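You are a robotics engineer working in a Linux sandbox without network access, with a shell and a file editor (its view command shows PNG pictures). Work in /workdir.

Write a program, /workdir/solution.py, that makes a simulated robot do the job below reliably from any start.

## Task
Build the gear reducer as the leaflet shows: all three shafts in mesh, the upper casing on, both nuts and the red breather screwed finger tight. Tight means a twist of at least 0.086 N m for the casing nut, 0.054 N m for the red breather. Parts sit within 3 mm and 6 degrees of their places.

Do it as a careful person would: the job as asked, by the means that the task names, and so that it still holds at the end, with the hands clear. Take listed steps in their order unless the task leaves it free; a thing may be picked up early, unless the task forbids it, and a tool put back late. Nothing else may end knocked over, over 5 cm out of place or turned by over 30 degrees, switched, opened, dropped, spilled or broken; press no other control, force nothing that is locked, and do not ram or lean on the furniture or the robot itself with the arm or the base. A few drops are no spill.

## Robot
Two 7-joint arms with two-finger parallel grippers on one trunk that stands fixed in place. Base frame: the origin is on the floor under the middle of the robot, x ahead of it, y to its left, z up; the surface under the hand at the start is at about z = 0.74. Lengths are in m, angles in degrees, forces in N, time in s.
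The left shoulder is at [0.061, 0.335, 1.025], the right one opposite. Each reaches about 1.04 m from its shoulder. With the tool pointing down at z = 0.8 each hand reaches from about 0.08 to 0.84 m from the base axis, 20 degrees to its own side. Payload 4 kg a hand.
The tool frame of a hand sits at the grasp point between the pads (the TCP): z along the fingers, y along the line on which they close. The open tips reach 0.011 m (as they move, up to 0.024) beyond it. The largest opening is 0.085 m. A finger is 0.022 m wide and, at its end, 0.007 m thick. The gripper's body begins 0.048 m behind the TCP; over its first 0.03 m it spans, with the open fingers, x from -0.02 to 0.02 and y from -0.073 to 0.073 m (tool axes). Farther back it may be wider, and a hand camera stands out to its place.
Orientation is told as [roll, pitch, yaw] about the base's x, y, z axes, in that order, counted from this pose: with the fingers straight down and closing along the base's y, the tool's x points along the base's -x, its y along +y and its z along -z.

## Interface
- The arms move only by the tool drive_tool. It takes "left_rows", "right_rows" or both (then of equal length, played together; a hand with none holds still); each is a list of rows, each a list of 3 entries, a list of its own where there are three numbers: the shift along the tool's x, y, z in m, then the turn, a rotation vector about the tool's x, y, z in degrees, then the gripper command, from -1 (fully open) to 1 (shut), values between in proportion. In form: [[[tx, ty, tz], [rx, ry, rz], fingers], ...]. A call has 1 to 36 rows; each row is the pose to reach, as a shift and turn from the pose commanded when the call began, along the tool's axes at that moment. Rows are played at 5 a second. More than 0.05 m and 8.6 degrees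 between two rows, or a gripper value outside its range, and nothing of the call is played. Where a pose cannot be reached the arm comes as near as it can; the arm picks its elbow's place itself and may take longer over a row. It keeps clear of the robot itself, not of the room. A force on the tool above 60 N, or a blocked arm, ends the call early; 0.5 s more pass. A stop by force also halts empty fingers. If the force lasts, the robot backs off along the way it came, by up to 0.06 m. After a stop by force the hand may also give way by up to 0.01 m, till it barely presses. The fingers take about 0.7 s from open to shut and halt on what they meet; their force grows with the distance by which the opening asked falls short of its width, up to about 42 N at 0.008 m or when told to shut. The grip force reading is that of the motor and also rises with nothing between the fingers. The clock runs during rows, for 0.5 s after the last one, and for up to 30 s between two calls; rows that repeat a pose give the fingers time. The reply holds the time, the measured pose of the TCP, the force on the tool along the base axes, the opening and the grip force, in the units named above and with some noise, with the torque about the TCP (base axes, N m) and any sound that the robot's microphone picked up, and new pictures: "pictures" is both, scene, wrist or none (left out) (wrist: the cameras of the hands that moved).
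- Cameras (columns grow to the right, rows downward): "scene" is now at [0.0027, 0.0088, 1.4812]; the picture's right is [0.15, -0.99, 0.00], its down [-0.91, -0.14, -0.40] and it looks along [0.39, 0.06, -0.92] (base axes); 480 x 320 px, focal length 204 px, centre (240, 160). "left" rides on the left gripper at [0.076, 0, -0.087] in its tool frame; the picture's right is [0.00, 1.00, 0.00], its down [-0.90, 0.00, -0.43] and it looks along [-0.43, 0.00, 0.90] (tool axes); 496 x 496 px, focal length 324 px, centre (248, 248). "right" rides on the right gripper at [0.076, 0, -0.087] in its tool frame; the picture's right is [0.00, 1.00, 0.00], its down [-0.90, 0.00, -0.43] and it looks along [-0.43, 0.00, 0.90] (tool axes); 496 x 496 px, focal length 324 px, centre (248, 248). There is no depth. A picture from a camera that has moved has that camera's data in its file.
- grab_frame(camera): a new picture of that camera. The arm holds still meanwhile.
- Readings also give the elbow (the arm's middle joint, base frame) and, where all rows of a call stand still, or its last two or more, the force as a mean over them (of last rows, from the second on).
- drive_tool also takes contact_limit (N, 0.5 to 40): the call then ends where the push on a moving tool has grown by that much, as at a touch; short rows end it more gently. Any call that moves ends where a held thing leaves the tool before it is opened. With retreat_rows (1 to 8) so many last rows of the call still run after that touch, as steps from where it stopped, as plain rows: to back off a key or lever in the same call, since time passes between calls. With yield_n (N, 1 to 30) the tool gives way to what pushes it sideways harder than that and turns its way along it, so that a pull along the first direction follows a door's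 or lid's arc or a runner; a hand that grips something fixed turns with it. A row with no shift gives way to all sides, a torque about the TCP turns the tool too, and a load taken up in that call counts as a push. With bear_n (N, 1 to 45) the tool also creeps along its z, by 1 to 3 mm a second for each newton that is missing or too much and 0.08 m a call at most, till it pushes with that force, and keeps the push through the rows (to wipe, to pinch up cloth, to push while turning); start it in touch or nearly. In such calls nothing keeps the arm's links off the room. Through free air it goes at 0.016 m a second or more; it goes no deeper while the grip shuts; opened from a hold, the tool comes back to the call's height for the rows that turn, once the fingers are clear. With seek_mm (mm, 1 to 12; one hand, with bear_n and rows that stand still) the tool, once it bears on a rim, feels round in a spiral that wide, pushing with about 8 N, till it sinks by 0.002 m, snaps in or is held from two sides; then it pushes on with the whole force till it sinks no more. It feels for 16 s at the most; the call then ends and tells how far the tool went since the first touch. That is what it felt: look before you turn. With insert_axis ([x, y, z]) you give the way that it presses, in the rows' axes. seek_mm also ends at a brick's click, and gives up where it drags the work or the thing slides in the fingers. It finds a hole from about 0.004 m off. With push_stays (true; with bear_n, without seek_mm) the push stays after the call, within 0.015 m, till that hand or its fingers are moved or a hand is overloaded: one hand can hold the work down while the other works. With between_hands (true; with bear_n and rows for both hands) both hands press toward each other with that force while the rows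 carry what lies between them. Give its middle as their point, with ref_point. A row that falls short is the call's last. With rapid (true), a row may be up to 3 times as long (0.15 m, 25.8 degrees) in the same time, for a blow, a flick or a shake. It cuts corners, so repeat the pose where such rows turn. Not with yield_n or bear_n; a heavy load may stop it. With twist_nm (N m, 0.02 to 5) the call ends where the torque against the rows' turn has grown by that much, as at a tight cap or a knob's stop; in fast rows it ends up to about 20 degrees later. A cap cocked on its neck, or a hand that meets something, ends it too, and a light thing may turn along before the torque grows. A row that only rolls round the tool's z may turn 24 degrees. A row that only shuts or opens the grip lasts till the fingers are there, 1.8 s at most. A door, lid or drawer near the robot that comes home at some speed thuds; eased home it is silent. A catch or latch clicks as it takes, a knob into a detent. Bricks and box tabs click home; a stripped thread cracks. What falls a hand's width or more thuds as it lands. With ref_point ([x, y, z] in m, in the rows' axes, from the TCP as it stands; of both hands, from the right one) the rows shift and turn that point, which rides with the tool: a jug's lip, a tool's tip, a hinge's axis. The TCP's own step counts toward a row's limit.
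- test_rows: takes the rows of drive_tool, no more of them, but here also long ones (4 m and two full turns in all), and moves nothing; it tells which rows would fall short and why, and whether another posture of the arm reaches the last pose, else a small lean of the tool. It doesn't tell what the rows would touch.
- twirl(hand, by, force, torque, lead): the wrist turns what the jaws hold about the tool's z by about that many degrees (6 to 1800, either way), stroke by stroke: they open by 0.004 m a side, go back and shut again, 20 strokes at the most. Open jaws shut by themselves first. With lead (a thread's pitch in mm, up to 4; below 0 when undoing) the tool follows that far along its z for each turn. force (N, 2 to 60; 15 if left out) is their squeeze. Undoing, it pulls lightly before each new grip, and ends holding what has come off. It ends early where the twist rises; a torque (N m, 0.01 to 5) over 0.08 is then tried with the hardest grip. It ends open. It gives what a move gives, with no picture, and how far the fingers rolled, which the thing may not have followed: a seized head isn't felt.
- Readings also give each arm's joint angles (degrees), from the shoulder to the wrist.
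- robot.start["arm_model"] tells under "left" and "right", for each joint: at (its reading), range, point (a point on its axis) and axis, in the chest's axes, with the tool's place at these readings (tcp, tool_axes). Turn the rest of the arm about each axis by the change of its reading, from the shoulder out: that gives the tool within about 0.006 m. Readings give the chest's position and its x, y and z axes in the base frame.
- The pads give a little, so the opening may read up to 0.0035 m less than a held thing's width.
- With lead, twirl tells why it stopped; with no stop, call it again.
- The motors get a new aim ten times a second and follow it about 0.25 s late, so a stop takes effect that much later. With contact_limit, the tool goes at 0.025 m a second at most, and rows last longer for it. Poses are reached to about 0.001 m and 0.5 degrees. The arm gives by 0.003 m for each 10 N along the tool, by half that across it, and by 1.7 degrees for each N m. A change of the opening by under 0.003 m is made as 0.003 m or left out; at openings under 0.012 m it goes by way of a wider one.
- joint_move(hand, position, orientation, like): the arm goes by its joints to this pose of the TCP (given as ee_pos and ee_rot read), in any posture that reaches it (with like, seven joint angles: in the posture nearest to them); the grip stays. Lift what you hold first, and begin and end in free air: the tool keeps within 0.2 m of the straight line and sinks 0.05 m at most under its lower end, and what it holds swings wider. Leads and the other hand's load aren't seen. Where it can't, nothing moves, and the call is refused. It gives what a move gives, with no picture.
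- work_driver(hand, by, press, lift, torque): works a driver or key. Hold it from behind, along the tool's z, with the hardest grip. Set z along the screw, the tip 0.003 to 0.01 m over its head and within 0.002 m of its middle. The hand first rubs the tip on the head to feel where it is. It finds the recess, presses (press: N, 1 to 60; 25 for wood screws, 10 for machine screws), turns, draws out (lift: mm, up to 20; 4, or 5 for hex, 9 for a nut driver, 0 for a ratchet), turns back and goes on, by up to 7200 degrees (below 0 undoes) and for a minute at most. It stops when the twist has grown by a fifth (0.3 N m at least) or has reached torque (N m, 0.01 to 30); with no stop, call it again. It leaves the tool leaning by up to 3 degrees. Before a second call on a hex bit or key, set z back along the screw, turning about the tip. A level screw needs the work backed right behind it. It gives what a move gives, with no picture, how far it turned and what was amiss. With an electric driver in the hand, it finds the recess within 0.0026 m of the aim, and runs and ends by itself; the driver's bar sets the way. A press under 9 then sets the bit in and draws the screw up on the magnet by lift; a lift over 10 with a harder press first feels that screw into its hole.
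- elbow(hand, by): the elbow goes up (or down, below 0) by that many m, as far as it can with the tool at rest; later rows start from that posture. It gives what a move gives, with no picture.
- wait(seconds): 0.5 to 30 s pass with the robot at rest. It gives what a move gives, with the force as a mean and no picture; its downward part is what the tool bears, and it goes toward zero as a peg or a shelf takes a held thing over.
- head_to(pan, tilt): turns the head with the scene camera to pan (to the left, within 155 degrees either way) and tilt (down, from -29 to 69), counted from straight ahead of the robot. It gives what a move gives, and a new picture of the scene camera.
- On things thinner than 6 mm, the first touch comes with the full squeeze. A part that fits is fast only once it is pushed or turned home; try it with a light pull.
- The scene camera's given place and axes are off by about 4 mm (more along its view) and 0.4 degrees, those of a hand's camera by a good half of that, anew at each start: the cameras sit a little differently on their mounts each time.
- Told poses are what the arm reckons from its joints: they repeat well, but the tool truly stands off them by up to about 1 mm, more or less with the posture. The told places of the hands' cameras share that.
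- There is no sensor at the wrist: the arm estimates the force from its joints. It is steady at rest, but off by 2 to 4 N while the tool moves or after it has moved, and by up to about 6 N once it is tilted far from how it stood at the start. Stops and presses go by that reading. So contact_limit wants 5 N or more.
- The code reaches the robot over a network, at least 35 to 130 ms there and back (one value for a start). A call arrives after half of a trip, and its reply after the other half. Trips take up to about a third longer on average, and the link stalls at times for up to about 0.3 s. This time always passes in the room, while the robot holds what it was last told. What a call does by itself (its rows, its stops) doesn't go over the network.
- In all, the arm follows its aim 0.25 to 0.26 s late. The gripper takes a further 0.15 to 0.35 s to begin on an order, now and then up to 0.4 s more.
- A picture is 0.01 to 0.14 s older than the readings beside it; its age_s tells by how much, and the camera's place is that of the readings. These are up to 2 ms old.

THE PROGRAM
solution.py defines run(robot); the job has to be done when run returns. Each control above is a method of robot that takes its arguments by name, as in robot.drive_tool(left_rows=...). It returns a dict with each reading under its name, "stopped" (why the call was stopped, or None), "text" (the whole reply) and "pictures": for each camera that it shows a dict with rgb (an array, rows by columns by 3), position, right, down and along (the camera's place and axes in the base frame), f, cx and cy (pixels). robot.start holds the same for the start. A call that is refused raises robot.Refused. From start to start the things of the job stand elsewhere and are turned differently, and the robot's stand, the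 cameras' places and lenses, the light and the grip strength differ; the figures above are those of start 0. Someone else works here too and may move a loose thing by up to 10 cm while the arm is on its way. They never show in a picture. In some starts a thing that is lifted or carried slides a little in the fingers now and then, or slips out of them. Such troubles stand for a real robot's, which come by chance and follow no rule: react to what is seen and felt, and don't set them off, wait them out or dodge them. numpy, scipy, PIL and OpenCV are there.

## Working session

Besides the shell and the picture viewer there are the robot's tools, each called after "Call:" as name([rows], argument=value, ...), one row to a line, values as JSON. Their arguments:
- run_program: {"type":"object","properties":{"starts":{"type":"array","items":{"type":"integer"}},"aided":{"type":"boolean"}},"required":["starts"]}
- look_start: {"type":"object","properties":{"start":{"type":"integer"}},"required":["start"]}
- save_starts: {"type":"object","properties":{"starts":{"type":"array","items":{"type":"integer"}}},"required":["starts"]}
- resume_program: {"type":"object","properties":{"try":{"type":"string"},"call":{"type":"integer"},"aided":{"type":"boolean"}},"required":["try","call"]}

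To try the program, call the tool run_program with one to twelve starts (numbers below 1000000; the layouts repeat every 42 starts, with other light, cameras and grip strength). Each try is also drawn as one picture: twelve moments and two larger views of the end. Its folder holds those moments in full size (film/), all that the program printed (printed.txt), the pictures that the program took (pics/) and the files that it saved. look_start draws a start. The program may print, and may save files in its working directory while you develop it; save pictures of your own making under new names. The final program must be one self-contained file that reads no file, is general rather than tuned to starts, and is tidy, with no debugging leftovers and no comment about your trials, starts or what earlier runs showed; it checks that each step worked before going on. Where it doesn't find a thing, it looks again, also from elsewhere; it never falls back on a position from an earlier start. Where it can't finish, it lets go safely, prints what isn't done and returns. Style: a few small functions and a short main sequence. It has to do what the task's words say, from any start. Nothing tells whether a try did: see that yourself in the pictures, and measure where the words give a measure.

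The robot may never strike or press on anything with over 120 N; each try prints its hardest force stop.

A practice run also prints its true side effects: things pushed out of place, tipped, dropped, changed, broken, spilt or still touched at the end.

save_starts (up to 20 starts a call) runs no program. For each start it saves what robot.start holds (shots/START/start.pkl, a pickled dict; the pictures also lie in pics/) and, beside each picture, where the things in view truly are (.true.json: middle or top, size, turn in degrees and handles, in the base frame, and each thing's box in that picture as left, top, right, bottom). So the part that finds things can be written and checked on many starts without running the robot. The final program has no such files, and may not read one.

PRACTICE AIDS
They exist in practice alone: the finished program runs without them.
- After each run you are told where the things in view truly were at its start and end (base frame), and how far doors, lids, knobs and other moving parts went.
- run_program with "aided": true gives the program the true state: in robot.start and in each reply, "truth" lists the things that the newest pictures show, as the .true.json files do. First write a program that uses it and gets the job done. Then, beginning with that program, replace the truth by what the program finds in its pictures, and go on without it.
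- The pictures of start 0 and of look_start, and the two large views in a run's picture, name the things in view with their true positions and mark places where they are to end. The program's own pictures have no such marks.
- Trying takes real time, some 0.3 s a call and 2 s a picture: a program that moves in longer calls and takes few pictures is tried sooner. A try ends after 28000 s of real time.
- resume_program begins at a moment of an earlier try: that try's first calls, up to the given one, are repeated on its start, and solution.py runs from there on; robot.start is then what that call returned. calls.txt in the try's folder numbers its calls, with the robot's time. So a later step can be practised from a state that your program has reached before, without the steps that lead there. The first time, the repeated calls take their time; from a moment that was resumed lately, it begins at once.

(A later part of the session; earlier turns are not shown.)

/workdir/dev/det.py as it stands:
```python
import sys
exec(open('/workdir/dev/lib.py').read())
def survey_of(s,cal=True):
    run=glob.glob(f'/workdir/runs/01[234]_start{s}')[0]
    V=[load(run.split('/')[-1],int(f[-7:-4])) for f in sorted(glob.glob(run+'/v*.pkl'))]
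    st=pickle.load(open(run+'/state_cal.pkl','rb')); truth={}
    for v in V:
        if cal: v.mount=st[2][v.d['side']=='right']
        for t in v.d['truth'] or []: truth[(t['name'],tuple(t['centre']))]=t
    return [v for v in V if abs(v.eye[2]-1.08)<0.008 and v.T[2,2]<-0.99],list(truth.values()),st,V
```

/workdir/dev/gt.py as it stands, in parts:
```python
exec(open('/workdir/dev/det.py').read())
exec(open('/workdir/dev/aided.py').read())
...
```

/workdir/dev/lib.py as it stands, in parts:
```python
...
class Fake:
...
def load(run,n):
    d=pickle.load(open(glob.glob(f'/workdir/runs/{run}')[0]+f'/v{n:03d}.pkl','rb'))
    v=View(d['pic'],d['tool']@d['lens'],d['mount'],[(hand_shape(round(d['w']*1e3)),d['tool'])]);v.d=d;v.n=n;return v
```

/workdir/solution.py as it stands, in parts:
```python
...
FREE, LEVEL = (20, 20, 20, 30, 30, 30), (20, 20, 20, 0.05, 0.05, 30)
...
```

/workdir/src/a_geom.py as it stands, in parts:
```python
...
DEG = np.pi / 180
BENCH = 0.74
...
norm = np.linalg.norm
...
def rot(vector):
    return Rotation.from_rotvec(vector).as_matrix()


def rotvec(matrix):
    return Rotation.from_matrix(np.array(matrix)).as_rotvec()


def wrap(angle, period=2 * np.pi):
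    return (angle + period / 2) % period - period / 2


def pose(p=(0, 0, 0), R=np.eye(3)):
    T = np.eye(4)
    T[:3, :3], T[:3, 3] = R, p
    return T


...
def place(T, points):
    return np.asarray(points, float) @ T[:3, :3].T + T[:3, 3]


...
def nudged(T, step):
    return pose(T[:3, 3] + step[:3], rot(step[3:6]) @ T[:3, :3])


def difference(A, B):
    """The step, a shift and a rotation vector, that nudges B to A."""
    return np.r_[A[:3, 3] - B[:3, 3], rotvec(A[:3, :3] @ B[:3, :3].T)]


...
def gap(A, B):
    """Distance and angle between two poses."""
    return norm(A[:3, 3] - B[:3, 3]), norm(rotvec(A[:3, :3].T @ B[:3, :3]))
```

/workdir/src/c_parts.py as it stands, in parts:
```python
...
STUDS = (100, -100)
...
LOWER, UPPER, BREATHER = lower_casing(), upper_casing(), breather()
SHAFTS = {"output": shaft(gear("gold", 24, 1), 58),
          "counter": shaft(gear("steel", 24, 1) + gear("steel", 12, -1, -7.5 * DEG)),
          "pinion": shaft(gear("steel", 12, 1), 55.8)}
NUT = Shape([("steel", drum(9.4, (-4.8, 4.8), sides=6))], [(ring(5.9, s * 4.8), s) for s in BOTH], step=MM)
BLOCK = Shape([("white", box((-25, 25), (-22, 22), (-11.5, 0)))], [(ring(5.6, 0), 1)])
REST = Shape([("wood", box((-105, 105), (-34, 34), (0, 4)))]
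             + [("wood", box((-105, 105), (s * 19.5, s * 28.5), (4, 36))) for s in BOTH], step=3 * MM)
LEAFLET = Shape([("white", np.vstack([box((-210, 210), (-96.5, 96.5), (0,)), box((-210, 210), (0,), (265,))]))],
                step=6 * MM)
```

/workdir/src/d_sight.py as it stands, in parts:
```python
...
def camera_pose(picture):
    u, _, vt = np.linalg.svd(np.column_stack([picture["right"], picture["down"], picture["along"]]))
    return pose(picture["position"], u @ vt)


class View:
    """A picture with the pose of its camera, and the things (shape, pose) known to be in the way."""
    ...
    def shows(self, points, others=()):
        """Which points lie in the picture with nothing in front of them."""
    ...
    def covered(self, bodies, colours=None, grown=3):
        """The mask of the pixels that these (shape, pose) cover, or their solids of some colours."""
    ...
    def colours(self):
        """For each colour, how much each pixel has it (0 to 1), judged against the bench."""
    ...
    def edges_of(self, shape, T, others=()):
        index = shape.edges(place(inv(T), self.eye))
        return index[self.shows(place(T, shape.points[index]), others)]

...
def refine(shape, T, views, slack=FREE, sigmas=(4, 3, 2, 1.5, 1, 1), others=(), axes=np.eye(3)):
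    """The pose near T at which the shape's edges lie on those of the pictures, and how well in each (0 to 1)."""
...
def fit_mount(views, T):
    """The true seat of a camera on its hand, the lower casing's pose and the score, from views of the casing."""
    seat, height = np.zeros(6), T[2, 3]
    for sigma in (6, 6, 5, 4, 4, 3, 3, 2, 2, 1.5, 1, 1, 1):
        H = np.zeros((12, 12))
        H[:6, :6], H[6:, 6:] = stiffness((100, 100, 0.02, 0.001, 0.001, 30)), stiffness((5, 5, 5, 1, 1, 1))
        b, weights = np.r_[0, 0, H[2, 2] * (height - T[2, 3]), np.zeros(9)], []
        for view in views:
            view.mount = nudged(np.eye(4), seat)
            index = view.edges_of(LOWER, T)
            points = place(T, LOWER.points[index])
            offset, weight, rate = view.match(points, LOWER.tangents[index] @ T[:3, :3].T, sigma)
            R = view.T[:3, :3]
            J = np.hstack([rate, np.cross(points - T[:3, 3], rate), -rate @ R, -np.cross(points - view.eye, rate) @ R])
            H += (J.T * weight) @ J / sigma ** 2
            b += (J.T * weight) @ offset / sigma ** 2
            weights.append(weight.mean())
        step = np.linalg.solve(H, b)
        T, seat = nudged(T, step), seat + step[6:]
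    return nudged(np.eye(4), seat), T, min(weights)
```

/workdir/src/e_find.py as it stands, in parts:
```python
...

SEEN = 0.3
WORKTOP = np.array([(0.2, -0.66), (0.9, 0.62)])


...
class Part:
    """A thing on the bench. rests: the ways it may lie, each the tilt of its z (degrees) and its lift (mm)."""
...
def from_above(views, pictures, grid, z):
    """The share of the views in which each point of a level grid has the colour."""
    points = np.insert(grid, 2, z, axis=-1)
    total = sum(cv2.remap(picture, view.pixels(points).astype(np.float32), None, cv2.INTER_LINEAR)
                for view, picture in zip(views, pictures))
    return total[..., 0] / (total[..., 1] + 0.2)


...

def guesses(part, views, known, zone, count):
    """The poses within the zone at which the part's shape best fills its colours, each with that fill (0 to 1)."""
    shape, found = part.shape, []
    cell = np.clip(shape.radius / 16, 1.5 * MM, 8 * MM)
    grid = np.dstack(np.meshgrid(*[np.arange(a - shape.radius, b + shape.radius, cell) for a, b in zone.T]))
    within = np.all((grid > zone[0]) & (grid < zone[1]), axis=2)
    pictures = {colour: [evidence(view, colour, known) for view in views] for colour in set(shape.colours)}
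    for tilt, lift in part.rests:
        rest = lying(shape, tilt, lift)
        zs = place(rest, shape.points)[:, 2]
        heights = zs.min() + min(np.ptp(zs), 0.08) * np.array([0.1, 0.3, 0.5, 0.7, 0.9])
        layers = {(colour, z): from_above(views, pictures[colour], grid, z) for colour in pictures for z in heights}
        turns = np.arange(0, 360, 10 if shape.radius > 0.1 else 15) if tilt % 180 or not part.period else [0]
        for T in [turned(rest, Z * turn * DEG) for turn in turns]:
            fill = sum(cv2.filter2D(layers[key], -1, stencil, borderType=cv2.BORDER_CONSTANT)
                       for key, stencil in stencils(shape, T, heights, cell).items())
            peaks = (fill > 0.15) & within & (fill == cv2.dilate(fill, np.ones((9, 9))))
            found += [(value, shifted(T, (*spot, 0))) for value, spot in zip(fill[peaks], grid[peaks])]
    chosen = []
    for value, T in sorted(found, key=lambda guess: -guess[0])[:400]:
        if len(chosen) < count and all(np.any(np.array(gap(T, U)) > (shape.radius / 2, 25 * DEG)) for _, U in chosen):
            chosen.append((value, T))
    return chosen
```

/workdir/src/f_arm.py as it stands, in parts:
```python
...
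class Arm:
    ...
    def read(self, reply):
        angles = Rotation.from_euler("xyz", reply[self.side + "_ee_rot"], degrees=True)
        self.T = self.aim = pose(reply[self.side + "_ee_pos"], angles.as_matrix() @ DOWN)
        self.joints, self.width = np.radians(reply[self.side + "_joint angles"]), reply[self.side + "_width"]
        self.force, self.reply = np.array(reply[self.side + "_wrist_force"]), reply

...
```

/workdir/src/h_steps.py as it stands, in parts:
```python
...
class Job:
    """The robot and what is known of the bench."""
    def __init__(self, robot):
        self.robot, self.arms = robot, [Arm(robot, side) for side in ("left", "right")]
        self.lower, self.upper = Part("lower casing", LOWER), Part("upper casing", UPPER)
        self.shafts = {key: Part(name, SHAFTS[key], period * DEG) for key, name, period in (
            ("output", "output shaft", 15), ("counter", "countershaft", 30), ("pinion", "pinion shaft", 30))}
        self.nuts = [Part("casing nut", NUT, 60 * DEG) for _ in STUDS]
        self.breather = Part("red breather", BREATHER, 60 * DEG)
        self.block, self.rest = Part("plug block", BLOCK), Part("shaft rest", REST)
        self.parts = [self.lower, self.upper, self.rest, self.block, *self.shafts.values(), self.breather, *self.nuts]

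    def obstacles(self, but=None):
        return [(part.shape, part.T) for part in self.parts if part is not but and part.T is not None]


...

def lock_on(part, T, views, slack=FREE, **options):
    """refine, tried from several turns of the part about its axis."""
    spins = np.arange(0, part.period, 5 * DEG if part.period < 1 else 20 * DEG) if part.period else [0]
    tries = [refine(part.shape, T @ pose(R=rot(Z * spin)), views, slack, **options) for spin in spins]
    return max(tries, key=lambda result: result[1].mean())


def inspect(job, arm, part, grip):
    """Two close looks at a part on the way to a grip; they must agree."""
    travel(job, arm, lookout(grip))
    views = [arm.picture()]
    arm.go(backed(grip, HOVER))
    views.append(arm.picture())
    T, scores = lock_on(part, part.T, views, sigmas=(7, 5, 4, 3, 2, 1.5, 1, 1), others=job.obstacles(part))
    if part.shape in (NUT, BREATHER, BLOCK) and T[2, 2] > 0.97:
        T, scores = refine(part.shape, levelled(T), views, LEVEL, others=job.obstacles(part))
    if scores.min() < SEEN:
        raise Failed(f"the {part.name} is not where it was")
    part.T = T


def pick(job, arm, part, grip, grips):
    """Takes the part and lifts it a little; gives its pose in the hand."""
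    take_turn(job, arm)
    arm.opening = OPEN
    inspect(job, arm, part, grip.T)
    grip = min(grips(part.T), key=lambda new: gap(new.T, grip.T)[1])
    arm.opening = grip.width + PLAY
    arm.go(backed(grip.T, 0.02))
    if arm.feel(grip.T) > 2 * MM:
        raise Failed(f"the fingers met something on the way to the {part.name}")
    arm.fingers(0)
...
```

```bash
cd /workdir && grep fit_mount runs/01[234]_start*/log.txt | sed 's/runs.01._start//; s/.log.txt:# fit_mount//; s/z\[[^]]*\]//' | sort -n | cut -c1-150; grep -E "^(5|13) " dev/gt.txt; grep nut dev/gt.txt | awk '{print $1,$0}' | cut -c1-100 | head -12
```

```text
0 [-0.78, 0.26, -4.03] [0.26, -0.06, 0.52] [480.4, -58.2, 794.0]  x[-0.011, -1.0, 0.0] s0.47 [0.7s]
0 [0.3, 1.32, -4.36] [-0.03, -0.07, 0.07] [480.2, -57.5, 793.9]  x[0.001, -1.0, -0.0] s0.55 [0.6s]
1 [-2.37, 0.68, -1.96] [0.01, 0.27, -0.28] [578.7, -108.5, 794.0]  x[0.002, -1.0, 0.0] s0.55 [0.5s]
1 [0.8, -2.09, -0.28] [0.04, 0.13, -0.17] [580.5, -107.9, 793.9]  x[-0.002, -1.0, -0.0] s0.47 [0.6s]
2 [-0.31, 0.38, 4.5] [-0.12, 0.0, -0.05] [430.0, -57.3, 794.0]  x[0.001, -1.0, -0.0] s0.51 [0.6s]
2 [0.45, 1.01, -0.95] [-0.14, -0.06, 0.09] [430.6, -58.2, 793.9]  x[-0.006, -1.0, -0.0] s0.54 [0.6s]
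3 [-0.3, -0.43, 1.3] [0.11, 0.01, -0.0] [430.1, -58.0, 793.9]  x[0.001, -1.0, 0.0] s0.53 [0.6s]
3 [-1.34, 0.27, -1.74] [0.22, 0.42, -0.22] [430.2, -58.2, 794.0]  x[0.005, -1.0, 0.0] s0.50 [0.7s]
4 [-2.27, -0.05, -1.95] [0.22, -0.02, -0.0] [429.5, -58.5, 794.0]  x[-0.002, -1.0, 0.0] s0.54 [0.6s]
4 [1.11, -1.58, -0.68] [0.01, 0.2, -0.15] [430.2, -58.2, 794.0]  x[0.002, -1.0, 0.0] s0.54 [0.7s]
5 [-1.42, 1.66, -1.76] [0.19, 0.14, -0.65] [530.6, -109.1, 794.0]  x[0.016, -1.0, 0.0] s0.56 [0.6s]
5 [1.04, 0.66, -4.44] [0.16, -0.55, 0.5] [529.6, -107.4, 794.0]  x[-0.013, -1.0, -0.0] s0.50 [0.6s]
6 [-0.04, 2.58, 0.81] [-0.07, -0.38, 0.43] [579.9, 91.9, 794.0]  x[-0.005, -1.0, -0.0] s0.56 [0.5s]
6 [0.7, 2.73, 1.5] [-0.17, -0.23, 0.34] [580.3, 91.9, 794.0]  x[-0.004, -1.0, 0.0] s0.51 [0.6s]
7 [0.3, 2.17, 0.63] [0.22, 0.23, -0.29] [480.0, 42.0, 794.0]  x[0.003, -1.0, -0.0] s0.52 [0.6s]
7 [2.72, 0.88, -1.05] [0.18, 0.04, -0.25] [479.8, 42.0, 793.9]  x[-0.003, -1.0, -0.0] s0.54 [0.6s]
8 [-0.45, 2.67, -2.45] [-0.25, 0.02, -0.4] [529.6, -8.4, 794.0]  x[0.003, -1.0, 0.0] s0.45 [0.7s]
8 [-2.55, -2.37, 3.69] [-0.01, 0.09, -0.17] [529.7, -8.3, 793.9]  x[-0.001, -1.0, 0.0] s0.47 [0.6s]
9 [-0.29, -0.74, -2.15] [0.07, 0.02, -0.01] [580.2, -108.2, 794.0]  x[0.001, -1.0, 0.0] s0.56 [0.6s]
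9 [-2.36, -3.92, 1.22] [0.08, 0.41, -0.27] [579.9, -108.5, 794.0]  x[0.0, -1.0, 0.0] s0.54 [0.5s]
10 [-1.49, -0.32, -3.02] [-0.03, -0.25, 0.08] [480.1, 42.0, 794.0]  x[-0.002, -1.0, 0.0] s0.49 [0.6s]
10 [0.45, -0.09, -0.95] [-0.15, -0.08, -0.12] [480.6, 41.9, 793.9]  x[-0.002, -1.0, 0.0] s0.56 [0.6s]
11 [-0.42, 1.2, 0.87] [0.17, -0.23, -0.02] [530.1, -7.9, 794.0]  x[0.0, -1.0, -0.0] s0.50 [0.6s]
11 [0.84, 1.35, -1.37] [-0.08, -0.11, -0.2] [530.1, -8.1, 794.0]  x[-0.001, -1.0, -0.0] s0.48 [0.6s]
12 [-1.26, 1.65, -1.87] [-0.03, 0.22, -0.09] [580.1, -58.0, 794.0]  x[0.005, -1.0, 0.0] s0.50 [0.6s]
12 [2.73, 2.36, 2.47] [-0.1, 0.08, 0.04] [580.0, -58.5, 794.0]  x[-0.002, -1.0, 0.0] s0.50 [0.6s]
13 [-0.52, -0.12, 1.81] [0.06, 0.27, -0.22] [530.2, 42.3, 794.0]  x[0.002, -1.0, -0.0] s0.47 [0.7s]
13 [-3.43, -0.02, 6.2] [-0.06, 0.0, -0.63] [530.0, 42.2, 793.9]  x[0.009, -1.0, -0.0] s0.42 [0.7s]
14 [-0.49, -1.76, -1.41] [-0.23, -0.12, 0.13] [430.6, 41.5, 794.0]  x[-0.006, -1.0, 0.0] s0.52 [0.6s]
14 [0.94, 0.56, 0.35] [0.06, -0.49, 0.11] [429.8, 42.0, 794.0]  x[-0.005, -1.0, 0.0] s0.55 [0.6s]
15 [-0.75, -0.45, -5.01] [-0.12, -0.0, -0.33] [530.2, 41.8, 794.0]  x[0.003, -1.0, 0.0] s0.54 [0.6s]
15 [-0.79, -0.04, -1.54] [-0.06, 0.0, -0.06] [529.8, 41.9, 793.9]  x[0.004, -1.0, 0.0] s0.49 [0.6s]
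16 [-2.28, -1.94, -2.66] [-0.15, 0.09, -0.12] [480.1, -58.0, 794.0]  x[0.004, -1.0, 0.0] s0.51 [0.6s]
16 [1.24, -0.57, 2.64] [-0.13, -0.04, -0.09] [479.9, -58.4, 794.0]  x[0.001, -1.0, 0.0] s0.53 [0.7s]
18 [0.24, 1.16, -1.31] [-0.05, -0.14, -0.27] [429.9, 91.9, 793.9]  x[0.002, -1.0, -0.0] s0.45 [0.6s]
18 [0.83, -0.68, -2.06] [-0.01, -0.54, 0.27] [430.2, 91.8, 794.0]  x[-0.006, -1.0, 0.0] s0.53 [0.6s]
19 [0.86, -1.57, -0.54] [-0.04, 0.12, 0.16] [580.3, 42.9, 794.0]  x[0.002, -1.0, -0.0] s0.47 [0.6s]
19 [2.26, -0.69, -0.06] [-0.02, -0.02, 0.06] [579.9, 41.6, 794.0]  x[-0.0, -1.0, -0.0] s0.48 [0.6s]
20 [-0.04, 0.69, -1.62] [-0.0, 0.07, -0.02] [430.1, -58.0, 794.0]  x[0.001, -1.0, 0.0] s0.51 [0.6s]
20 [-1.05, 0.6, -3.21] [-0.55, 0.09, -0.7] [430.8, -57.8, 794.0]  x[0.005, -1.0, -0.0] s0.51 [0.7s]
21 [0.41, 1.29, -3.02] [-0.17, -0.09, 0.33] [530.2, -107.7, 794.0]  x[-0.005, -1.0, -0.0] s0.51 [0.7s]
21 [0.42, -0.95, 2.01] [0.15, -0.14, 0.09] [530.0, -108.1, 794.0]  x[-0.005, -1.0, 0.0] s0.51 [0.6s]
22 [-1.03, 0.82, 1.13] [0.1, 0.03, -0.41] [430.0, 42.0, 794.0]  x[0.006, -1.0, 0.0] s0.56 [0.7s]
22 [0.69, 0.63, -6.78] [-0.12, -0.57, 0.06] [429.7, 41.2, 794.0]  x[-0.007, -1.0, 0.0] s0.56 [0.7s]
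23 [-2.61, 0.74, -0.43] [-0.4, 0.26, -0.28] [480.9, -58.1, 794.0]  x[0.001, -1.0, 0.0] s0.50 [0.7s]
23 [0.75, 0.55, -2.3] [0.17, 0.17, -0.37] [479.2, -58.6, 794.0]  x[0.002, -1.0, 0.0] s0.54 [0.8s]
24 [-0.28, 0.57, -3.58] [-0.08, -0.13, 0.57] [480.3, 41.9, 794.0]  x[-0.004, -1.0, 0.0] s0.53 [0.7s]
24 [0.67, 0.19, 0.11] [-0.11, -0.17, 0.34] [480.0, 42.2, 794.0]  x[-0.002, -1.0, -0.0] s0.51 [0.6s]
25 [-2.16, 1.54, -0.67] [0.24, -0.11, 0.16] [480.2, 92.0, 793.9]  x[-0.002, -1.0, -0.0] s0.44 [0.8s]
25 [0.55, 0.61, -4.66] [0.06, 0.2, 0.02] [480.1, 91.8, 794.0]  x[0.001, -1.0, -0.0] s0.48 [0.6s]
26 [-1.33, 1.25, 2.91] [-0.21, -0.19, -0.05] [530.0, -58.4, 793.9]  x[0.0, -1.0, -0.0] s0.53 [0.6s]
26 [1.1, -0.33, -3.18] [-0.03, -0.32, 0.01] [529.4, -57.7, 793.9]  x[-0.005, -1.0, -0.0] s0.45 [0.6s]
27 [-1.32, -1.21, 0.14] [-0.03, 0.47, -0.47] [480.1, -57.6, 793.9]  x[0.012, -1.0, 0.0] s0.48 [0.7s]
27 [-1.63, -0.38, -4.98] [-0.12, -0.17, -0.42] [479.9, -58.2, 794.0]  x[0.001, -1.0, 0.0] s0.51 [0.7s]
28 [-2.53, -1.94, 2.47] [-0.21, 0.14, -0.41] [480.7, -58.2, 794.0]  x[0.006, -1.0, 0.0] s0.47 [0.6s]
29 [-0.34, 0.61, 1.6] [0.06, -0.03, 0.03] [529.9, 41.6, 793.9]  x[-0.005, -1.0, -0.0] s0.53 [0.7s]
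29 [-1.46, -1.15, 2.21] [0.02, 0.11, -0.26] [529.5, 42.6, 794.0]  x[0.001, -1.0, -0.0] s0.51 [0.7s]
5 upper casing 1 [0.72] [0.72, 0.52] [ 0.6723 -0.2739  0.7385] 1
5 shaft rest 3 [0.45 0.61 0.39] [0.48] [0.6611 0.1081 0.7399] 1
5 plug block 3 [0.34 0.61 0.4 ] [0.45] [ 0.4959 -0.4326  0.7516] 6
5 output shaft 3 [0.32 0.22 0.23] [0.26, 0.15] [0.3793 0.1228 0.7698] 65
5 countershaft 3 [0.39 0.33 0.29] [0.34, 0.21] [ 0.3894 -0.0359  0.7688] 90
5 pinion shaft 2 [0.24 0.3 ] [0.27, 0.14] [0.6757 0.1857 0.7784] 91
5 red breather 3 [0.33 0.25 0.35] [0.31, 0.27] [ 0.561  -0.3125  0.7487] 93
5 casing nut 2 [0.67 0.33] [0.5] [ 0.3765 -0.5134  0.7418] 2
5 casing nut 3 [0.59 0.37 0.23] [0.4] [ 0.3366 -0.3194  0.7434] 12
13 upper casing 2 [0.65 0.58] [0.62, 0.45] [ 0.6714 -0.2432  0.7382] 1
13 shaft rest 3 [0.59 0.53 0.54] [0.55] [0.5982 0.3396 0.7408] 0
13 plug block 3 [0.73 0.49 0.55] [0.59] [ 0.4953 -0.2811  0.7515] 2
13 output shaft 3 [0.38 0.39 0.43] [0.4, 0.12] [0.3951 0.216  0.7692] 65
13 countershaft 2 [0.35 0.38] [0.36, 0.2] [0.6128 0.182  0.7714] 90
13 pinion shaft 3 [0.37 0.4  0.38] [0.38, 0.15] [0.5914 0.4175 0.7826] 86
13 red breather 3 [0.43 0.32 0.51] [0.42, 0.41] [ 0.4126 -0.0833  0.7473] 89
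13 casing nut 2 [0.65 0.71] [0.68] [0.6814 0.0497 0.7436] 4
13 casing nut 3 [0.56 0.38 0.53] [0.49] [ 0.3454 -0.2543  0.7431] 3
0 0 casing nut 3 [0.72 0.55 0.74] [0.67] [ 0.5071 -0.4317  0.7447] 3
0 0 casing nut 3 [0.51 0.69 0.6 ] [0.6] [ 0.3451 -0.4052  0.7446] 5
1 1 casing nut 2 [0.66 0.73] [0.7] [ 0.6988 -0.1606  0.7458] 3
1 1 casing nut 3 [0.55 0.64 0.42] [0.54] [ 0.4897 -0.0885  0.7466] 10
2 2 casing nut 3 [0.71 0.55 0.69] [0.65] [ 0.5654 -0.2146  0.7451] 4
2 2 casing nut 3 [0.68 0.71 0.54] [0.64] [ 0.4311 -0.2309  0.7448] 2
3 3 casing nut 3 [0.65 0.64 0.7 ] [0.66] [ 0.4861 -0.3751  0.7456] 4
3 3 casing nut 2 [0.55 0.52] [0.54] [ 0.2723 -0.3681  0.7443] 2
4 4 casing nut 3 [0.7  0.68 0.58] [0.65] [ 0.3337 -0.0041  0.7444] 2
4 4 casing nut 3 [0.66 0.71 0.53] [0.63] [ 0.4033 -0.2369  0.7456] 2
5 5 casing nut 2 [0.67 0.33] [0.5] [ 0.3765 -0.5134  0.7418] 2
5 5 casing nut 3 [0.59 0.37 0.23] [0.4] [ 0.3366 -0.3194  0.7434] 12
```

```bash
cd /workdir && python3 - <<'E'
s=open('src/d_sight.py').read()
s=s.replace('''            index = view.edges_of(LOWER, T)
            points''','''            index = view.edges_of(LOWER, T)
            if len(index) < 30:
                continue
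            points''').replace("weights.append(weight.mean())","weights.extend(weight)").replace("T, min(weights)","T, np.mean(weights or 0)")
open('src/d_sight.py','w').write(s)
E
cat > dev/c1.py <<'E'
exec(open('/workdir/dev/det.py').read())
E=[]
for s in [s for s in range(30) if s not in(17,28)]:
    V,truth,st,A=survey_of(s,False)
    b=next(t for t in truth if t['name']=='plug block')['centre'];T0=pose((b[0]+.035,b[1]+.322,.794),rot(-Z*90*DEG))
    row=[];M=[]
    for side in('left','right'):
        m,T,sc=fit_mount([v for v in A if v.d['side']==side],nudged(T0,[.002,-.002,0,0,0,.01]));M.append(m)
        d=difference(T,T0);E.append(d);row.append(f'{(d[:2]*1e3).round(1)} {d[5]/DEG:.2f} roll {rotvec(m[:3,:3])[2]/DEG:.2f} z {m[2,3]*1e3:.1f} s{sc:.2f}')
    print(s,*row,sep=' | ')
    pickle.dump(M,open(f'/workdir/dev/mount{s}.pkl','wb'))
print(np.std(E,0)*np.repeat((1e3,1/DEG),3))
E
python3 dev/c1.py
```

```text
0 | [ 0.4 -0.2] 0.11 roll -0.13 z -4.2 s0.55 | [0.3 0.5] -0.02 roll 0.09 z -4.5 s0.63
1 | [-1.3 -0.5] 0.01 roll -0.21 z -2.0 s0.61 | [0.5 0. ] 0.08 roll -0.37 z -0.1 s0.61
2 | [-0.   0.6] 0.18 roll -0.14 z 4.4 s0.58 | [ 0.6 -0.3] -0.14 roll -0.11 z -1.0 s0.61
3 | [ 0.2 -0.2] -0.01 roll 0.04 z -1.7 s0.62 | [ 0.2 -0. ] -0.04 roll 0.08 z 1.4 s0.62
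4 | [ 0.2 -0.2] 0.10 roll -0.19 z -0.7 s0.60 | [-0.5 -0.5] -0.06 roll -0.07 z -2.0 s0.61
5 | [-0.3  0.7] 0.28 roll -0.49 z -4.3 s0.52 | [ 0.5 -1.1] -0.19 roll 0.39 z -2.4 s0.61
6 | [ 0.3 -0.1] 0.05 roll 0.11 z 1.5 s0.60 | [-0.1 -0.1] -0.02 roll 0.19 z 0.8 s0.62
7 | [-0. -0.] -0.06 roll -0.11 z 0.6 s0.61 | [-0.2 -0. ] -0.03 roll -0.35 z -1.3 s0.62
8 | [-0.4 -0.4] -0.08 roll -0.15 z -2.6 s0.56 | [-0.4 -0.3] -0.07 roll -0.12 z 3.6 s0.53
9 | [-0.1 -0.5] -0.09 roll -0.18 z 1.2 s0.58 | [ 0.2 -0.2] -0.06 roll 0.10 z -2.2 s0.62
10 | [0.1 0. ] -0.04 roll 0.01 z -3.2 s0.59 | [ 0.7 -0.2] 0.03 roll -0.28 z -1.1 s0.63
11 | [0.2 0.1] 0.04 roll -0.02 z 0.8 s0.58 | [ 0.1 -0.2] 0.02 roll -0.29 z -1.4 s0.55
12 | [ 0.  -0.5] -0.12 roll 0.08 z 2.4 s0.55 | [ 0.1 -0.1] 0.03 roll 0.15 z -1.9 s0.57
13 | [0.2 0.4] 0.03 roll -0.10 z 1.8 s0.55 | [-0.   0.1] 0.05 roll -0.18 z 6.0 s0.55
14 | [-0.2  0. ] -0.08 roll -0.10 z 0.2 s0.62 | [ 0.7 -0.5] -0.13 roll -0.10 z -1.5 s0.60
15 | [ 0.2 -0.1] -0.02 roll -0.13 z -5.1 s0.63 | [-0.2 -0. ] -0.04 roll 0.22 z -1.6 s0.58
16 | [0. 0.] -0.00 roll 0.07 z -2.9 s0.55 | [-0.1 -0.4] 0.03 roll -0.07 z 2.6 s0.61
18 | [ 0.2 -0.1] 0.02 roll -0.03 z -2.1 s0.60 | [-0.1 -0. ] -0.05 roll -0.11 z -1.4 s0.53
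19 | [-0.  -0.3] -0.01 roll 0.08 z -0.1 s0.58 | [0.3 1. ] 0.18 roll 0.07 z -0.6 s0.54
20 | [0.9 0.2] 0.02 roll -0.43 z -3.2 s0.56 | [ 0.1 -0. ] -0.11 roll 0.13 z -1.7 s0.57
21 | [0.2 0.3] -0.06 roll 0.12 z -3.1 s0.61 | [ 0.  -0.2] -0.05 roll -0.11 z 1.9 s0.60
22 | [ 0. -0.] -0.01 roll -0.08 z 1.1 s0.63 | [-0.3 -0.7] -0.05 roll -0.26 z -6.9 s0.63
23 | [ 0.9 -0.1] 0.13 roll -0.38 z -0.6 s0.59 | [-0.8 -0.6] 0.01 roll -0.31 z -2.3 s0.61
24 | [0.1 0.2] -0.02 roll 0.24 z -0.1 s0.58 | [ 0.3 -0.1] 0.02 roll 0.34 z -3.7 s0.59
25 | [ 0.1 -0.2] -0.09 roll 0.15 z -4.7 s0.57 | [0.2 0. ] 0.01 roll 0.07 z -0.7 s0.57
26 | [-0.6  0.3] -0.06 roll -0.19 z -3.2 s0.55 | [ 0.  -0.4] 0.02 roll -0.04 z 2.8 s0.62
27 | [-0.1 -0.2] 0.03 roll -0.39 z -5.1 s0.59 | [0.1 0.3] 0.02 roll 0.14 z -0.1 s0.58
29 | [-0.5  0.6] 0.00 roll -0.25 z 2.1 s0.60 | [-0.1 -0.4] 0.09 roll -0.29 z 1.4 s0.63
[3.81613699e-01 3.60141503e-01 2.13161529e-02 5.78776299e-04
 2.95808327e-04 8.13189292e-02]
```

```bash
cd /workdir && python3 - <<'E'
s=open('dev/det.py').read()
s=s.replace("if cal: v.mount=st[2][v.d['side']=='right']","if cal: v.mount=(pickle.load(open(f'/workdir/dev/mount{s}.pkl','rb')) if int(s)!=28 else st[2])[v.d['side']=='right']")
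open('dev/det.py','w').write(s)
s=open('src/e_find.py').read()
s=s.replace("return total[..., 0] / (total[..., 1] + 0.2)","return (total[..., 0] / (total[..., 1] + 0.05)) ** POWER")
s=s.replace("SEEN = 0.3\n","SEEN = 0.3\nPOWER = 3\n")
open('src/e_find.py','w').write(s)
E
cat > dev/d2.py <<'E'
exec(open('/workdir/dev/det.py').read())
cv2.setNumThreads(1)
GT=pickle.load(open('/workdir/dev/gt.pkl','rb'))
POWER=float(sys.argv[1])
SH={'lower casing':LOWER,'shaft rest':REST,'plug block':BLOCK,'upper casing':UPPER,'leaflet':LEAFLET}
P=[Part('output shaft',SHAFTS['output'],15*DEG,((65,0),(90,0))),Part('countershaft',SHAFTS['counter'],30*DEG,((90,0),(159,0))),Part('pinion shaft',SHAFTS['pinion'],30*DEG,((90,25),)),
Part('red breather',BREATHER,60*DEG,((90,0),))]
R={p.name:[] for p in P}
for s in list(GT)[::2]:
    V,truth,st,_=survey_of(s);known=[(SH[n],T) for n,T in GT[s] if n in SH]
    for p in P:
        U=dict(GT[s])[p.name];z=np.array([U[:2,3]-.05,U[:2,3]+.05])
        G=guesses(p,V,known,z,12)
        ok=[k for k,(v,T) in enumerate(G) if T[:3,2]@U[:3,2]>np.cos(20*DEG) and gap(T,U)[0]<0.008]
        R[p.name].append(f'{ok[0] if ok else "X"}:{G[0][0]:.2f}')
        known.append((p.shape,U))
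for k,v in R.items(): print(POWER,k,*v)
E
export OMP_NUM_THREADS=1 OPENBLAS_NUM_THREADS=1; (python3 dev/d2.py 2 & python3 dev/d2.py 4; wait)
```

```text
4.0 output shaft 0:0.35 1:0.32 4:0.37 0:0.28 0:0.34 0:0.31 1:0.33 0:0.34 2:0.43 0:0.27 0:0.27 0:0.32 0:0.38 0:0.30 0:0.33
4.0 countershaft 0:0.58 0:0.54 0:0.52 0:0.58 0:0.50 0:0.61 0:0.54 0:0.54 0:0.42 0:0.65 0:0.50 0:0.60 1:0.67 0:0.50 0:0.55
4.0 pinion shaft 0:0.76 0:0.72 0:0.76 0:0.74 0:0.79 0:0.81 0:0.76 0:0.78 0:0.78 0:0.77 0:0.78 0:0.77 0:0.80 0:0.74 0:0.76
4.0 red breather 0:0.79 0:0.79 0:0.81 0:0.78 0:0.67 0:0.80 0:0.82 0:0.69 0:0.82 0:0.75 0:0.84 0:0.77 0:0.81 0:0.79 0:0.80
2.0 output shaft 0:0.47 0:0.42 4:0.44 0:0.40 0:0.48 0:0.46 1:0.41 0:0.46 2:0.51 0:0.40 0:0.41 0:0.44 0:0.49 0:0.45 0:0.44
2.0 countershaft 0:0.66 1:0.61 0:0.60 0:0.64 0:0.59 0:0.68 1:0.60 0:0.61 0:0.51 0:0.69 0:0.58 0:0.67 1:0.72 0:0.58 0:0.64
2.0 pinion shaft 0:0.81 0:0.79 0:0.83 0:0.82 0:0.84 0:0.86 0:0.81 0:0.83 0:0.83 0:0.82 0:0.84 0:0.83 0:0.87 0:0.81 0:0.83
2.0 red breather 0:0.80 0:0.79 0:0.83 0:0.80 0:0.72 0:0.80 0:0.81 0:0.75 0:0.84 0:0.78 0:0.85 0:0.78 0:0.81 0:0.82 0:0.81
```

```bash
cd /workdir && python3 - <<'E'
s=open('src/e_find.py').read()
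s=s.replace("POWER = 3\n","").replace("** POWER","** 3").replace("fill > 0.15","fill > 0.12")
s+='''

def lock_on(part, T, views, slack=FREE, **options):
    """refine, tried from several turns of the part about its axis."""
    spins = np.arange(0, part.period, 5 * DEG if part.period < 1 else 20 * DEG) if part.period else [0]
    tries = [refine(part.shape, T @ pose(R=rot(Z * spin)), views, slack, **options) for spin in spins]
    return max(tries, key=lambda result: result[1].mean())


def clearest(views, shape, T, known):
    """The three views, at most, that show the shape best."""
    points = place(T, shape.points[::max(1, len(shape.points) // 60)])
    shares = np.array([view.shows(points, known).mean() for view in views])
    order = np.argsort([norm(view.eye - T[:3, 3]) for view in views] / np.maximum(shares, 0.01) ** 2)
    return [views[k] for k in order[:3] if shares[k] > max(0.6 * shares.max(), 0.25)]


def find(part, views, known, zone=WORKTOP):
    """The part's pose within the zone, or None."""
    slack, tries = LEVEL if part.rests == ((0, 0),) else FREE, []
    for fill, T in guesses(part, views, known, zone, 8):
        near = clearest(views, part.shape, T, known)
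        if near:
            T, scores = refine(part.shape, T, near, slack, (6, 4, 3, 2), known)
            tries.append((scores.mean() * fill ** 0.5, fill, T, near))
    results = [(*lock_on(part, T, near, slack, others=known), fill)
               for _, fill, T, near in sorted(tries, key=lambda one: -one[0])[:3]]
    results = [(scores.mean() * fill ** 0.5, T, fill, scores) for T, scores, fill in results if scores.mean() > 0.0]
    find.log = [(round(float(r[2]),2), round(float(r[3].mean()),2), r[1]) for r in sorted(results, key=lambda r: -r[0])]
    return max(results, key=lambda one: one[0])[1] if results else None
'''
open('src/e_find.py','w').write(s)
s=open('src/h_steps.py').read()
a=s.index('def lock_on');b=s.index('def inspect')
s=s[:a]+s[b:]
a=s.index('        self.lower, self.upper =');b=s.index('    def obstacles')
s=s[:a]+'''        self.leaflet, self.lower = Part("leaflet", LEAFLET), Part("lower casing", LOWER)
        self.rest, self.block, self.upper = Part("shaft rest", REST), Part("plug block", BLOCK), Part("upper casing", UPPER)
        self.shafts = {
            "output": Part("output shaft", SHAFTS["output"], 15 * DEG, ((65, 0), (90, 0), (100, 3), (149, 0), (180, 0))),
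            "counter": Part("countershaft", SHAFTS["counter"], 30 * DEG, ((90, 0), (57, 0), (149, 0), (180, 0), (0, 0))),
            "pinion": Part("pinion shaft", SHAFTS["pinion"], 30 * DEG, ((90, 25), (78, 0), (90, 0)))}
        self.breather = Part("red breather", BREATHER, 60 * DEG, ((86, 0), (47, 0), (180, 0), (0, 4.5)))
        self.nuts = [Part("casing nut", NUT, 60 * DEG, ((0, 0), (90, 0))) for _ in STUDS]
        self.parts = [self.lower, self.upper, self.rest, self.block, *self.shafts.values(), self.breather, *self.nuts,
                      self.leaflet]

'''+s[b:]
open('src/h_steps.py','w').write(s)
E
cat > dev/d3.py <<'E'
exec(open('/workdir/dev/det.py').read())
cv2.setNumThreads(1)
GT=pickle.load(open('/workdir/dev/gt.pkl','rb'))
for s in map(int,sys.argv[1:]):
    V,truth,st,_=survey_of(s);job=Job(Fake(s));out=[];t0=time.time()
    sc=Fake(s).start['pictures']['scene'];S=View(sc,camera_pose(sc))
    for p in job.parts[-1:]+job.parts[:-1]:
        if p is job.leaflet: p.T=find(p,V+[S],[],np.array([(0.62,-0.5),(1.1,0.5)]))
        else: p.T=find(p,V,job.obstacles(p))
        Us=[U for n,U in GT[s] if n==p.name]
        if p.T is None or not Us: out.append(f'{p.name[:6]} NONE {len(Us)}');continue
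        def err(T):
            U=min(Us,key=lambda U:gap(U,T)[0]);d=gap(U,T)[0]*1e3
            a=gap(U,T)[1] if not p.period else np.arccos(np.clip(T[:3,2]@U[:3,2],-1,1))
            if p in (job.rest,job.block,job.leaflet): a=abs(wrap(a,np.pi))
            return d,a/DEG
        d,a=err(p.T);bad=d>4 or a>10
        w=[x for x in find.log if err(x[2])[0]>6 or err(x[2])[1]>20]
        out.append(f"{p.name[:4]} {find.log[0][0]}/{find.log[0][1]}"+(f"({w[0][0]}/{w[0][1]})" if w and p not in job.nuts else '')+(f' BAD{d:.0f},{a:.0f}' if bad else ''))
    print(s,f'{time.time()-t0:.0f}s',*out,flush=True)
E
export OMP_NUM_THREADS=1 OPENBLAS_NUM_THREADS=1; (python3 dev/d3.py 0 1 2 3 4 5 & python3 dev/d3.py 24 25 26 27 28 29; wait)
```

```text
24 49s leaf 0.34/0.26(0.34/0.26) BAD217,65 lowe 0.36/0.59(0.36/0.4) uppe 0.85/0.64(0.84/0.41) shaf 0.63/0.5(0.32/0.1) plug 0.68/0.76 outp 0.45/0.44(0.31/0.18) coun 0.6/0.19(0.6/0.19) BAD297,107 pini 0.59/0.39(0.59/0.39) BAD297,73 red  0.83/0.52(0.78/0.38) casi 0.76/0.68 casi 0.62/0.6
0 49s leaf 0.33/0.4(0.33/0.4) BAD296,89 lowe 0.36/0.61(0.36/0.43) uppe 0.83/0.71(0.83/0.54) shaf 0.63/0.54(0.35/0.08) plug 0.81/0.76 outp 0.4/0.46(0.36/0.22) coun 0.62/0.45(0.56/0.17) pini 0.79/0.39 red  0.81/0.55(0.73/0.36) casi 0.8/0.67 casi 0.65/0.59
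25 47s leaf 0.26/0.29(0.26/0.29) BAD226,81 lowe 0.38/0.58(0.37/0.4) uppe 0.84/0.67(0.84/0.5) shaf 0.73/0.53(0.38/0.08) plug 0.77/0.71 outp 0.43/0.4(0.39/0.22) coun 0.75/0.37(0.75/0.37) BAD2,114 pini 0.82/0.4(0.62/0.2) red  0.83/0.49(0.75/0.36) casi 0.83/0.69 casi 0.78/0.63
1 48s leaf 0.29/0.57(0.29/0.57) BAD247,3 lowe 0.38/0.68(0.38/0.58) uppe 0.86/0.7(0.85/0.49) shaf 0.6/0.54(0.32/0.08) plug 0.5/0.75 outp 0.44/0.19(0.44/0.19) BAD11,31 coun 0.6/0.2(0.6/0.2) BAD352,164 pini 0.56/0.37(0.56/0.37) BAD354,4 red  0.82/0.54(0.76/0.32) casi 0.68/0.72 casi 0.72/0.55
26 47s leaf 0.29/0.3(0.29/0.3) BAD258,81 lowe 0.37/0.58(0.37/0.44) uppe 0.82/0.7(0.82/0.5) shaf 0.69/0.54(0.4/0.08) plug 0.77/0.77 outp 0.47/0.37(0.41/0.19) coun 0.63/0.4(0.6/0.19) pini 0.83/0.38(0.58/0.2) red  0.82/0.56(0.78/0.34) casi 0.73/0.66 casi 0.69/0.63
2 47s leaf 0.45/0.41(0.45/0.41) BAD344,15 lowe 0.36/0.58(0.36/0.44) uppe 0.82/0.66(0.81/0.48) shaf 0.75/0.52(0.4/0.07) plug 0.77/0.78 outp 0.32/0.4 coun 0.58/0.41(0.56/0.3) pini 0.75/0.37(0.75/0.37) BAD8,7 red  0.8/0.55(0.76/0.42) casi 0.82/0.71 casi 0.79/0.68
27 49s leaf 0.14/0.69(0.14/0.69) BAD24,0 lowe 0.36/0.6(0.36/0.41) uppe 0.84/0.68(0.83/0.51) shaf 0.72/0.55(0.34/0.09) plug 0.18/0.14(0.18/0.14) BAD324,54 outp 0.35/0.42(0.31/0.29) coun 0.57/0.22(0.57/0.22) BAD447,16 pini 0.55/0.41(0.55/0.41) BAD449,102 red  0.8/0.55(0.77/0.37) casi 0.72/0.65 casi 0.67/0.64
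3 49s leaf 0.29/0.31(0.29/0.31) BAD333,80 lowe 0.35/0.64(0.35/0.48) uppe 0.87/0.67(0.86/0.5) shaf 0.68/0.64(0.35/0.08) plug 0.58/0.81 outp 0.4/0.49(0.38/0.22) coun 0.66/0.45(0.58/0.21) pini 0.78/0.45(0.6/0.18) red  0.82/0.56(0.76/0.33) casi 0.65/0.67 casi 0.36/0.55
4 53s leaf 0.31/0.39(0.31/0.39) BAD366,67 lowe 0.35/0.61(0.36/0.47) uppe 0.88/0.67(0.87/0.49) shaf 0.73/0.59(0.38/0.08) plug 0.68/0.78 outp 0.4/0.47(0.43/0.18) coun 0.56/0.45(0.56/0.24) pini 0.79/0.44(0.54/0.19) red  0.83/0.5(0.79/0.37) casi 0.81/0.64 casi 0.71/0.66
28 54s leaf 0.27/0.26(0.27/0.26) BAD318,78 lowe 0.35/0.44(0.35/0.3) uppe 0.85/0.59(0.84/0.41) shaf 0.7/0.53(0.38/0.08) plug 0.55/0.6 outp 0.26/0.32(0.21/0.21) coun 0.61/0.31(0.64/0.14) pini 0.8/0.36(0.56/0.15) red  0.76/0.42(0.73/0.31) casi 0.69/0.58 casi 0.73/0.54
29 53s leaf 0.38/0.22(0.38/0.22) BAD183,75 lowe 0.36/0.63(0.36/0.47) uppe 0.89/0.73(0.87/0.54) shaf 0.64/0.59(0.35/0.07) plug 0.26/0.25(0.26/0.25) BAD464,2 outp 0.35/0.46(0.27/0.32) coun 0.64/0.09(0.64/0.09) BAD574,75 pini 0.79/0.4(0.57/0.41) red  0.8/0.53(0.75/0.33) casi 0.72/0.64 casi 0.65/0.63
5 53s leaf 0.19/0.61(0.19/0.61) BAD207,1 lowe 0.37/0.64(0.37/0.48) uppe 0.83/0.72(0.83/0.52) shaf 0.72/0.45(0.38/0.09) plug 0.8/0.7 outp 0.36/0.4 coun 0.66/0.41(0.62/0.18) pini 0.75/0.39(0.55/0.33) red  0.81/0.57(0.73/0.42) casi 0.6/0.66 casi 0.62/0.63
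```

```bash
cd /workdir && python3 - <<'E'
s=open('src/e_find.py').read()
a=s.index('    chosen = []');b=s.index('def lock_on')
s=s[:a]+'''    places = []
    for fill, T in sorted(found, key=lambda guess: -guess[0])[:1000]:
        here = next((here for here in places if gap(T, here[0][1])[0] < shape.radius), None)
        if here is None:
            places.append([(fill, T)])
        elif len(here) < 6 and all(gap(T, U)[1] > 25 * DEG for _, U in here):
            here.append((fill, T))
    return [guess for here in places[:3] for guess in here if guess[0] > 0.5 * places[0][0][0]]


'''+s[b:]
s=s.replace("def guesses(part, views, known, zone, count):","def guesses(part, views, known, zone):").replace("guesses(part, views, known, zone, 8)","guesses(part, views, known, zone)")
s+='''

def find_leaflet(view):
    """The pose of the leaflet's stand whose outline holds the most white, or None."""
    worth = view.colours["white"] - 0.3

    def value(x, y, yaw):
        T = pose((x, y, BENCH), rot(Z * yaw * DEG))
        return worth[view.covered([(LEAFLET, T)], grown=0)].sum(), T

    best, steps = (0.85, 0, 90), np.array([0.04, 0.08, 8])
    for reach in (6, 2, 2, 2):
        best = max((best + steps * k for k in itertools.product(range(-reach, reach + 1), repeat=3)),
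                   key=lambda spot: value(*spot)[0])
        steps /= 2.5
    total, T = value(*best)
    return T if total > 300 else None
'''
open('src/e_find.py','w').write(s)
s=open('src/h_steps.py').read()
s=s.replace('''        self.parts = [self.lower, self.upper, self.rest, self.block, *self.shafts.values(), self.breather, *self.nuts,
                      self.leaflet]''','''        self.parts = [self.lower, self.upper, self.rest, self.block, self.shafts["output"], self.shafts["pinion"],
                      self.shafts["counter"], self.breather, *self.nuts, self.leaflet]''')
open('src/h_steps.py','w').write(s)
s=open('dev/d3.py').read()
s=s.replace("if p is job.leaflet: p.T=find(p,V+[S],[],np.array([(0.62,-0.5),(1.1,0.5)]))","if p is job.leaflet: p.T=dict(GT[s]).get('leaflet');continue")
open('dev/d3.py','w').write(s)
E
export OMP_NUM_THREADS=1 OPENBLAS_NUM_THREADS=1; (python3 dev/d3.py 1 2 3 6 7 8 9 10 11 > dev/o1.txt & python3 dev/d3.py 24 25 27 28 29 12 13 14 15 > dev/o2.txt; wait); cat dev/o1.txt dev/o2.txt
```

```text
1 53s lowe 0.38/0.68(0.38/0.58) uppe 0.86/0.7(0.85/0.49) shaf 0.6/0.54(0.32/0.08) plug 0.5/0.75 outp 0.44/0.19(0.44/0.19) BAD11,31 pini 0.83/0.46(0.56/0.37) coun 0.48/0.27(0.49/0.19) BAD2,12 red  0.82/0.54(0.77/0.33) casi 0.68/0.72 casi 0.72/0.55
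2 49s lowe 0.36/0.58(0.36/0.44) uppe 0.82/0.66(0.81/0.48) shaf 0.75/0.52(0.4/0.07) plug 0.77/0.78 outp 0.32/0.4(0.22/0.3) pini 0.54/0.49(0.54/0.49) BAD83,166 coun 0.58/0.41(0.47/0.33) red  0.8/0.55(0.76/0.42) casi 0.82/0.71 casi 0.79/0.68
3 47s lowe 0.35/0.64(0.35/0.48) uppe 0.87/0.67(0.86/0.5) shaf 0.68/0.64(0.35/0.08) plug 0.58/0.81 outp 0.4/0.49(0.38/0.22) pini 0.78/0.45(0.53/0.37) coun 0.66/0.45(0.58/0.21) red  0.82/0.56(0.76/0.33) casi 0.65/0.67 casi 0.36/0.55
6 52s lowe 0.41/0.66(0.41/0.56) uppe 0.83/0.66(0.82/0.48) shaf 0.64/0.56(0.38/0.09) plug 0.19/0.75 outp 0.33/0.42(0.22/0.27) pini 0.78/0.44(0.59/0.44) coun 0.62/0.45(0.54/0.22) red  0.81/0.55(0.77/0.38) casi 0.66/0.6 casi 0.64/0.6
7 49s lowe 0.36/0.63(0.36/0.43) uppe 0.78/0.67(0.76/0.47) shaf 0.7/0.58(0.38/0.08) plug 0.76/0.76 outp 0.45/0.42(0.37/0.22) pini 0.82/0.44(0.57/0.36) coun 0.67/0.4(0.58/0.2) red  0.81/0.53(0.77/0.34) casi 0.56/0.62 casi 0.58/0.61
8 53s lowe 0.34/0.58(0.34/0.42) uppe 0.76/0.61(0.74/0.4) shaf 0.65/0.52(0.39/0.05) plug 0.77/0.74 outp 0.39/0.36(0.25/0.21) pini 0.82/0.39(0.61/0.29) coun 0.54/0.4(0.49/0.16) red  0.7/0.56(0.7/0.56) BAD13,3 casi 0.72/0.59 casi 0.64/0.6
9 53s lowe 0.39/0.66(0.39/0.54) uppe 0.81/0.72(0.81/0.33) shaf 0.71/0.53(0.37/0.07) plug 0.65/0.79 outp 0.33/0.45(0.2/0.32) pini 0.79/0.44(0.57/0.35) coun 0.65/0.41(0.59/0.18) red  0.82/0.59(0.76/0.39) casi 0.82/0.74 casi 0.73/0.77
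10 53s lowe 0.34/0.61(0.34/0.42) uppe 0.9/0.69(0.89/0.47) shaf 0.69/0.58(0.37/0.08) plug 0.61/0.75 outp 0.37/0.49(0.27/0.36) pini 0.83/0.45(0.5/0.33) coun 0.65/0.44(0.57/0.18) red  0.81/0.56(0.76/0.37) casi 0.7/0.75 casi 0.68/0.6
11 57s lowe 0.35/0.58(0.35/0.43) uppe 0.84/0.67(0.84/0.41) shaf 0.72/0.54 plug 0.67/0.76 outp 0.36/0.39(0.38/0.17) pini 0.8/0.43(0.58/0.34) coun 0.69/0.41(0.65/0.21) red  0.81/0.48(0.78/0.36) casi 0.74/0.61 casi 0.76/0.55
24 53s lowe 0.36/0.59(0.36/0.4) uppe 0.85/0.64(0.84/0.41) shaf 0.63/0.5(0.32/0.1) plug 0.68/0.76 outp 0.45/0.44(0.31/0.18) pini 0.84/0.44(0.59/0.39) coun 0.56/0.45(0.49/0.17) red  0.83/0.52(0.78/0.38) casi 0.76/0.68 casi 0.62/0.6
25 51s lowe 0.38/0.58(0.37/0.4) uppe 0.84/0.67(0.84/0.5) shaf 0.73/0.53(0.38/0.08) plug 0.77/0.71 outp 0.43/0.4(0.39/0.22) pini 0.82/0.4(0.62/0.2) coun 0.75/0.37(0.75/0.37) BAD2,114 red  0.83/0.49(0.77/0.36) casi 0.83/0.69 casi 0.78/0.63
27 52s lowe 0.36/0.6(0.36/0.41) uppe 0.84/0.68(0.83/0.51) shaf 0.72/0.55 plug b NONE 1 outp 0.35/0.42(0.31/0.29) pini 0.77/0.42(0.55/0.41) coun 0.53/0.44(0.47/0.21) red  0.8/0.55(0.77/0.37) casi 0.72/0.65 casi 0.67/0.64
28 53s lowe 0.35/0.44(0.35/0.3) uppe 0.85/0.59(0.84/0.41) shaf 0.7/0.53(0.38/0.08) plug 0.55/0.6 outp 0.26/0.32(0.21/0.21) pini 0.8/0.36(0.5/0.32) coun 0.61/0.31(0.53/0.17) red  0.76/0.42(0.73/0.31) casi 0.69/0.58 casi 0.73/0.54
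29 51s lowe 0.36/0.63(0.36/0.47) uppe 0.89/0.73(0.87/0.54) shaf 0.64/0.59(0.35/0.07) plug 0.13/0.78(0.13/0.45) outp 0.35/0.46(0.27/0.32) pini 0.79/0.4(0.57/0.41) coun 0.59/0.41(0.54/0.19) red  0.8/0.53(0.75/0.33) casi 0.72/0.64 casi 0.65/0.63
12 54s lowe 0.39/0.58(0.39/0.44) uppe 0.79/0.67(0.78/0.4) shaf 0.73/0.53(0.44/0.09) plug 0.67/0.79 outp 0.36/0.47(0.39/0.18) pini 0.78/0.41(0.49/0.22) coun 0.55/0.43(0.53/0.23) red  0.83/0.49(0.77/0.32) casi 0.73/0.64 casi 0.73/0.58
13 54s lowe 0.34/0.58(0.34/0.44) uppe 0.8/0.65(0.79/0.47) shaf 0.65/0.27(0.65/0.27) BAD11,2 plug 0.78/0.77 outp 0.38/0.4 pini 0.8/0.38(0.6/0.34) coun 0.55/0.37(0.55/0.19) red  0.82/0.48(0.78/0.35) casi 0.78/0.68 casi 0.73/0.57
14 49s lowe 0.35/0.6(0.35/0.45) uppe 0.75/0.64(0.75/0.42) shaf 0.67/0.56(0.39/0.08) plug 0.55/0.8 outp 0.4/0.49(0.29/0.34) pini 0.8/0.46(0.56/0.27) coun 0.58/0.41(0.57/0.2) red  0.73/0.51(0.69/0.43) casi 0.41/0.57 casi 0.38/0.53
15 55s lowe 0.37/0.62(0.36/0.46) uppe 0.81/0.64(0.81/0.44) shaf 0.75/0.6(0.4/0.09) plug 0.65/0.75 outp 0.36/0.49(0.3/0.36) pini 0.8/0.47(0.58/0.37) coun 0.62/0.48(0.59/0.23) red  0.81/0.48(0.75/0.32) casi 0.77/0.64 casi 0.69/0.6
```

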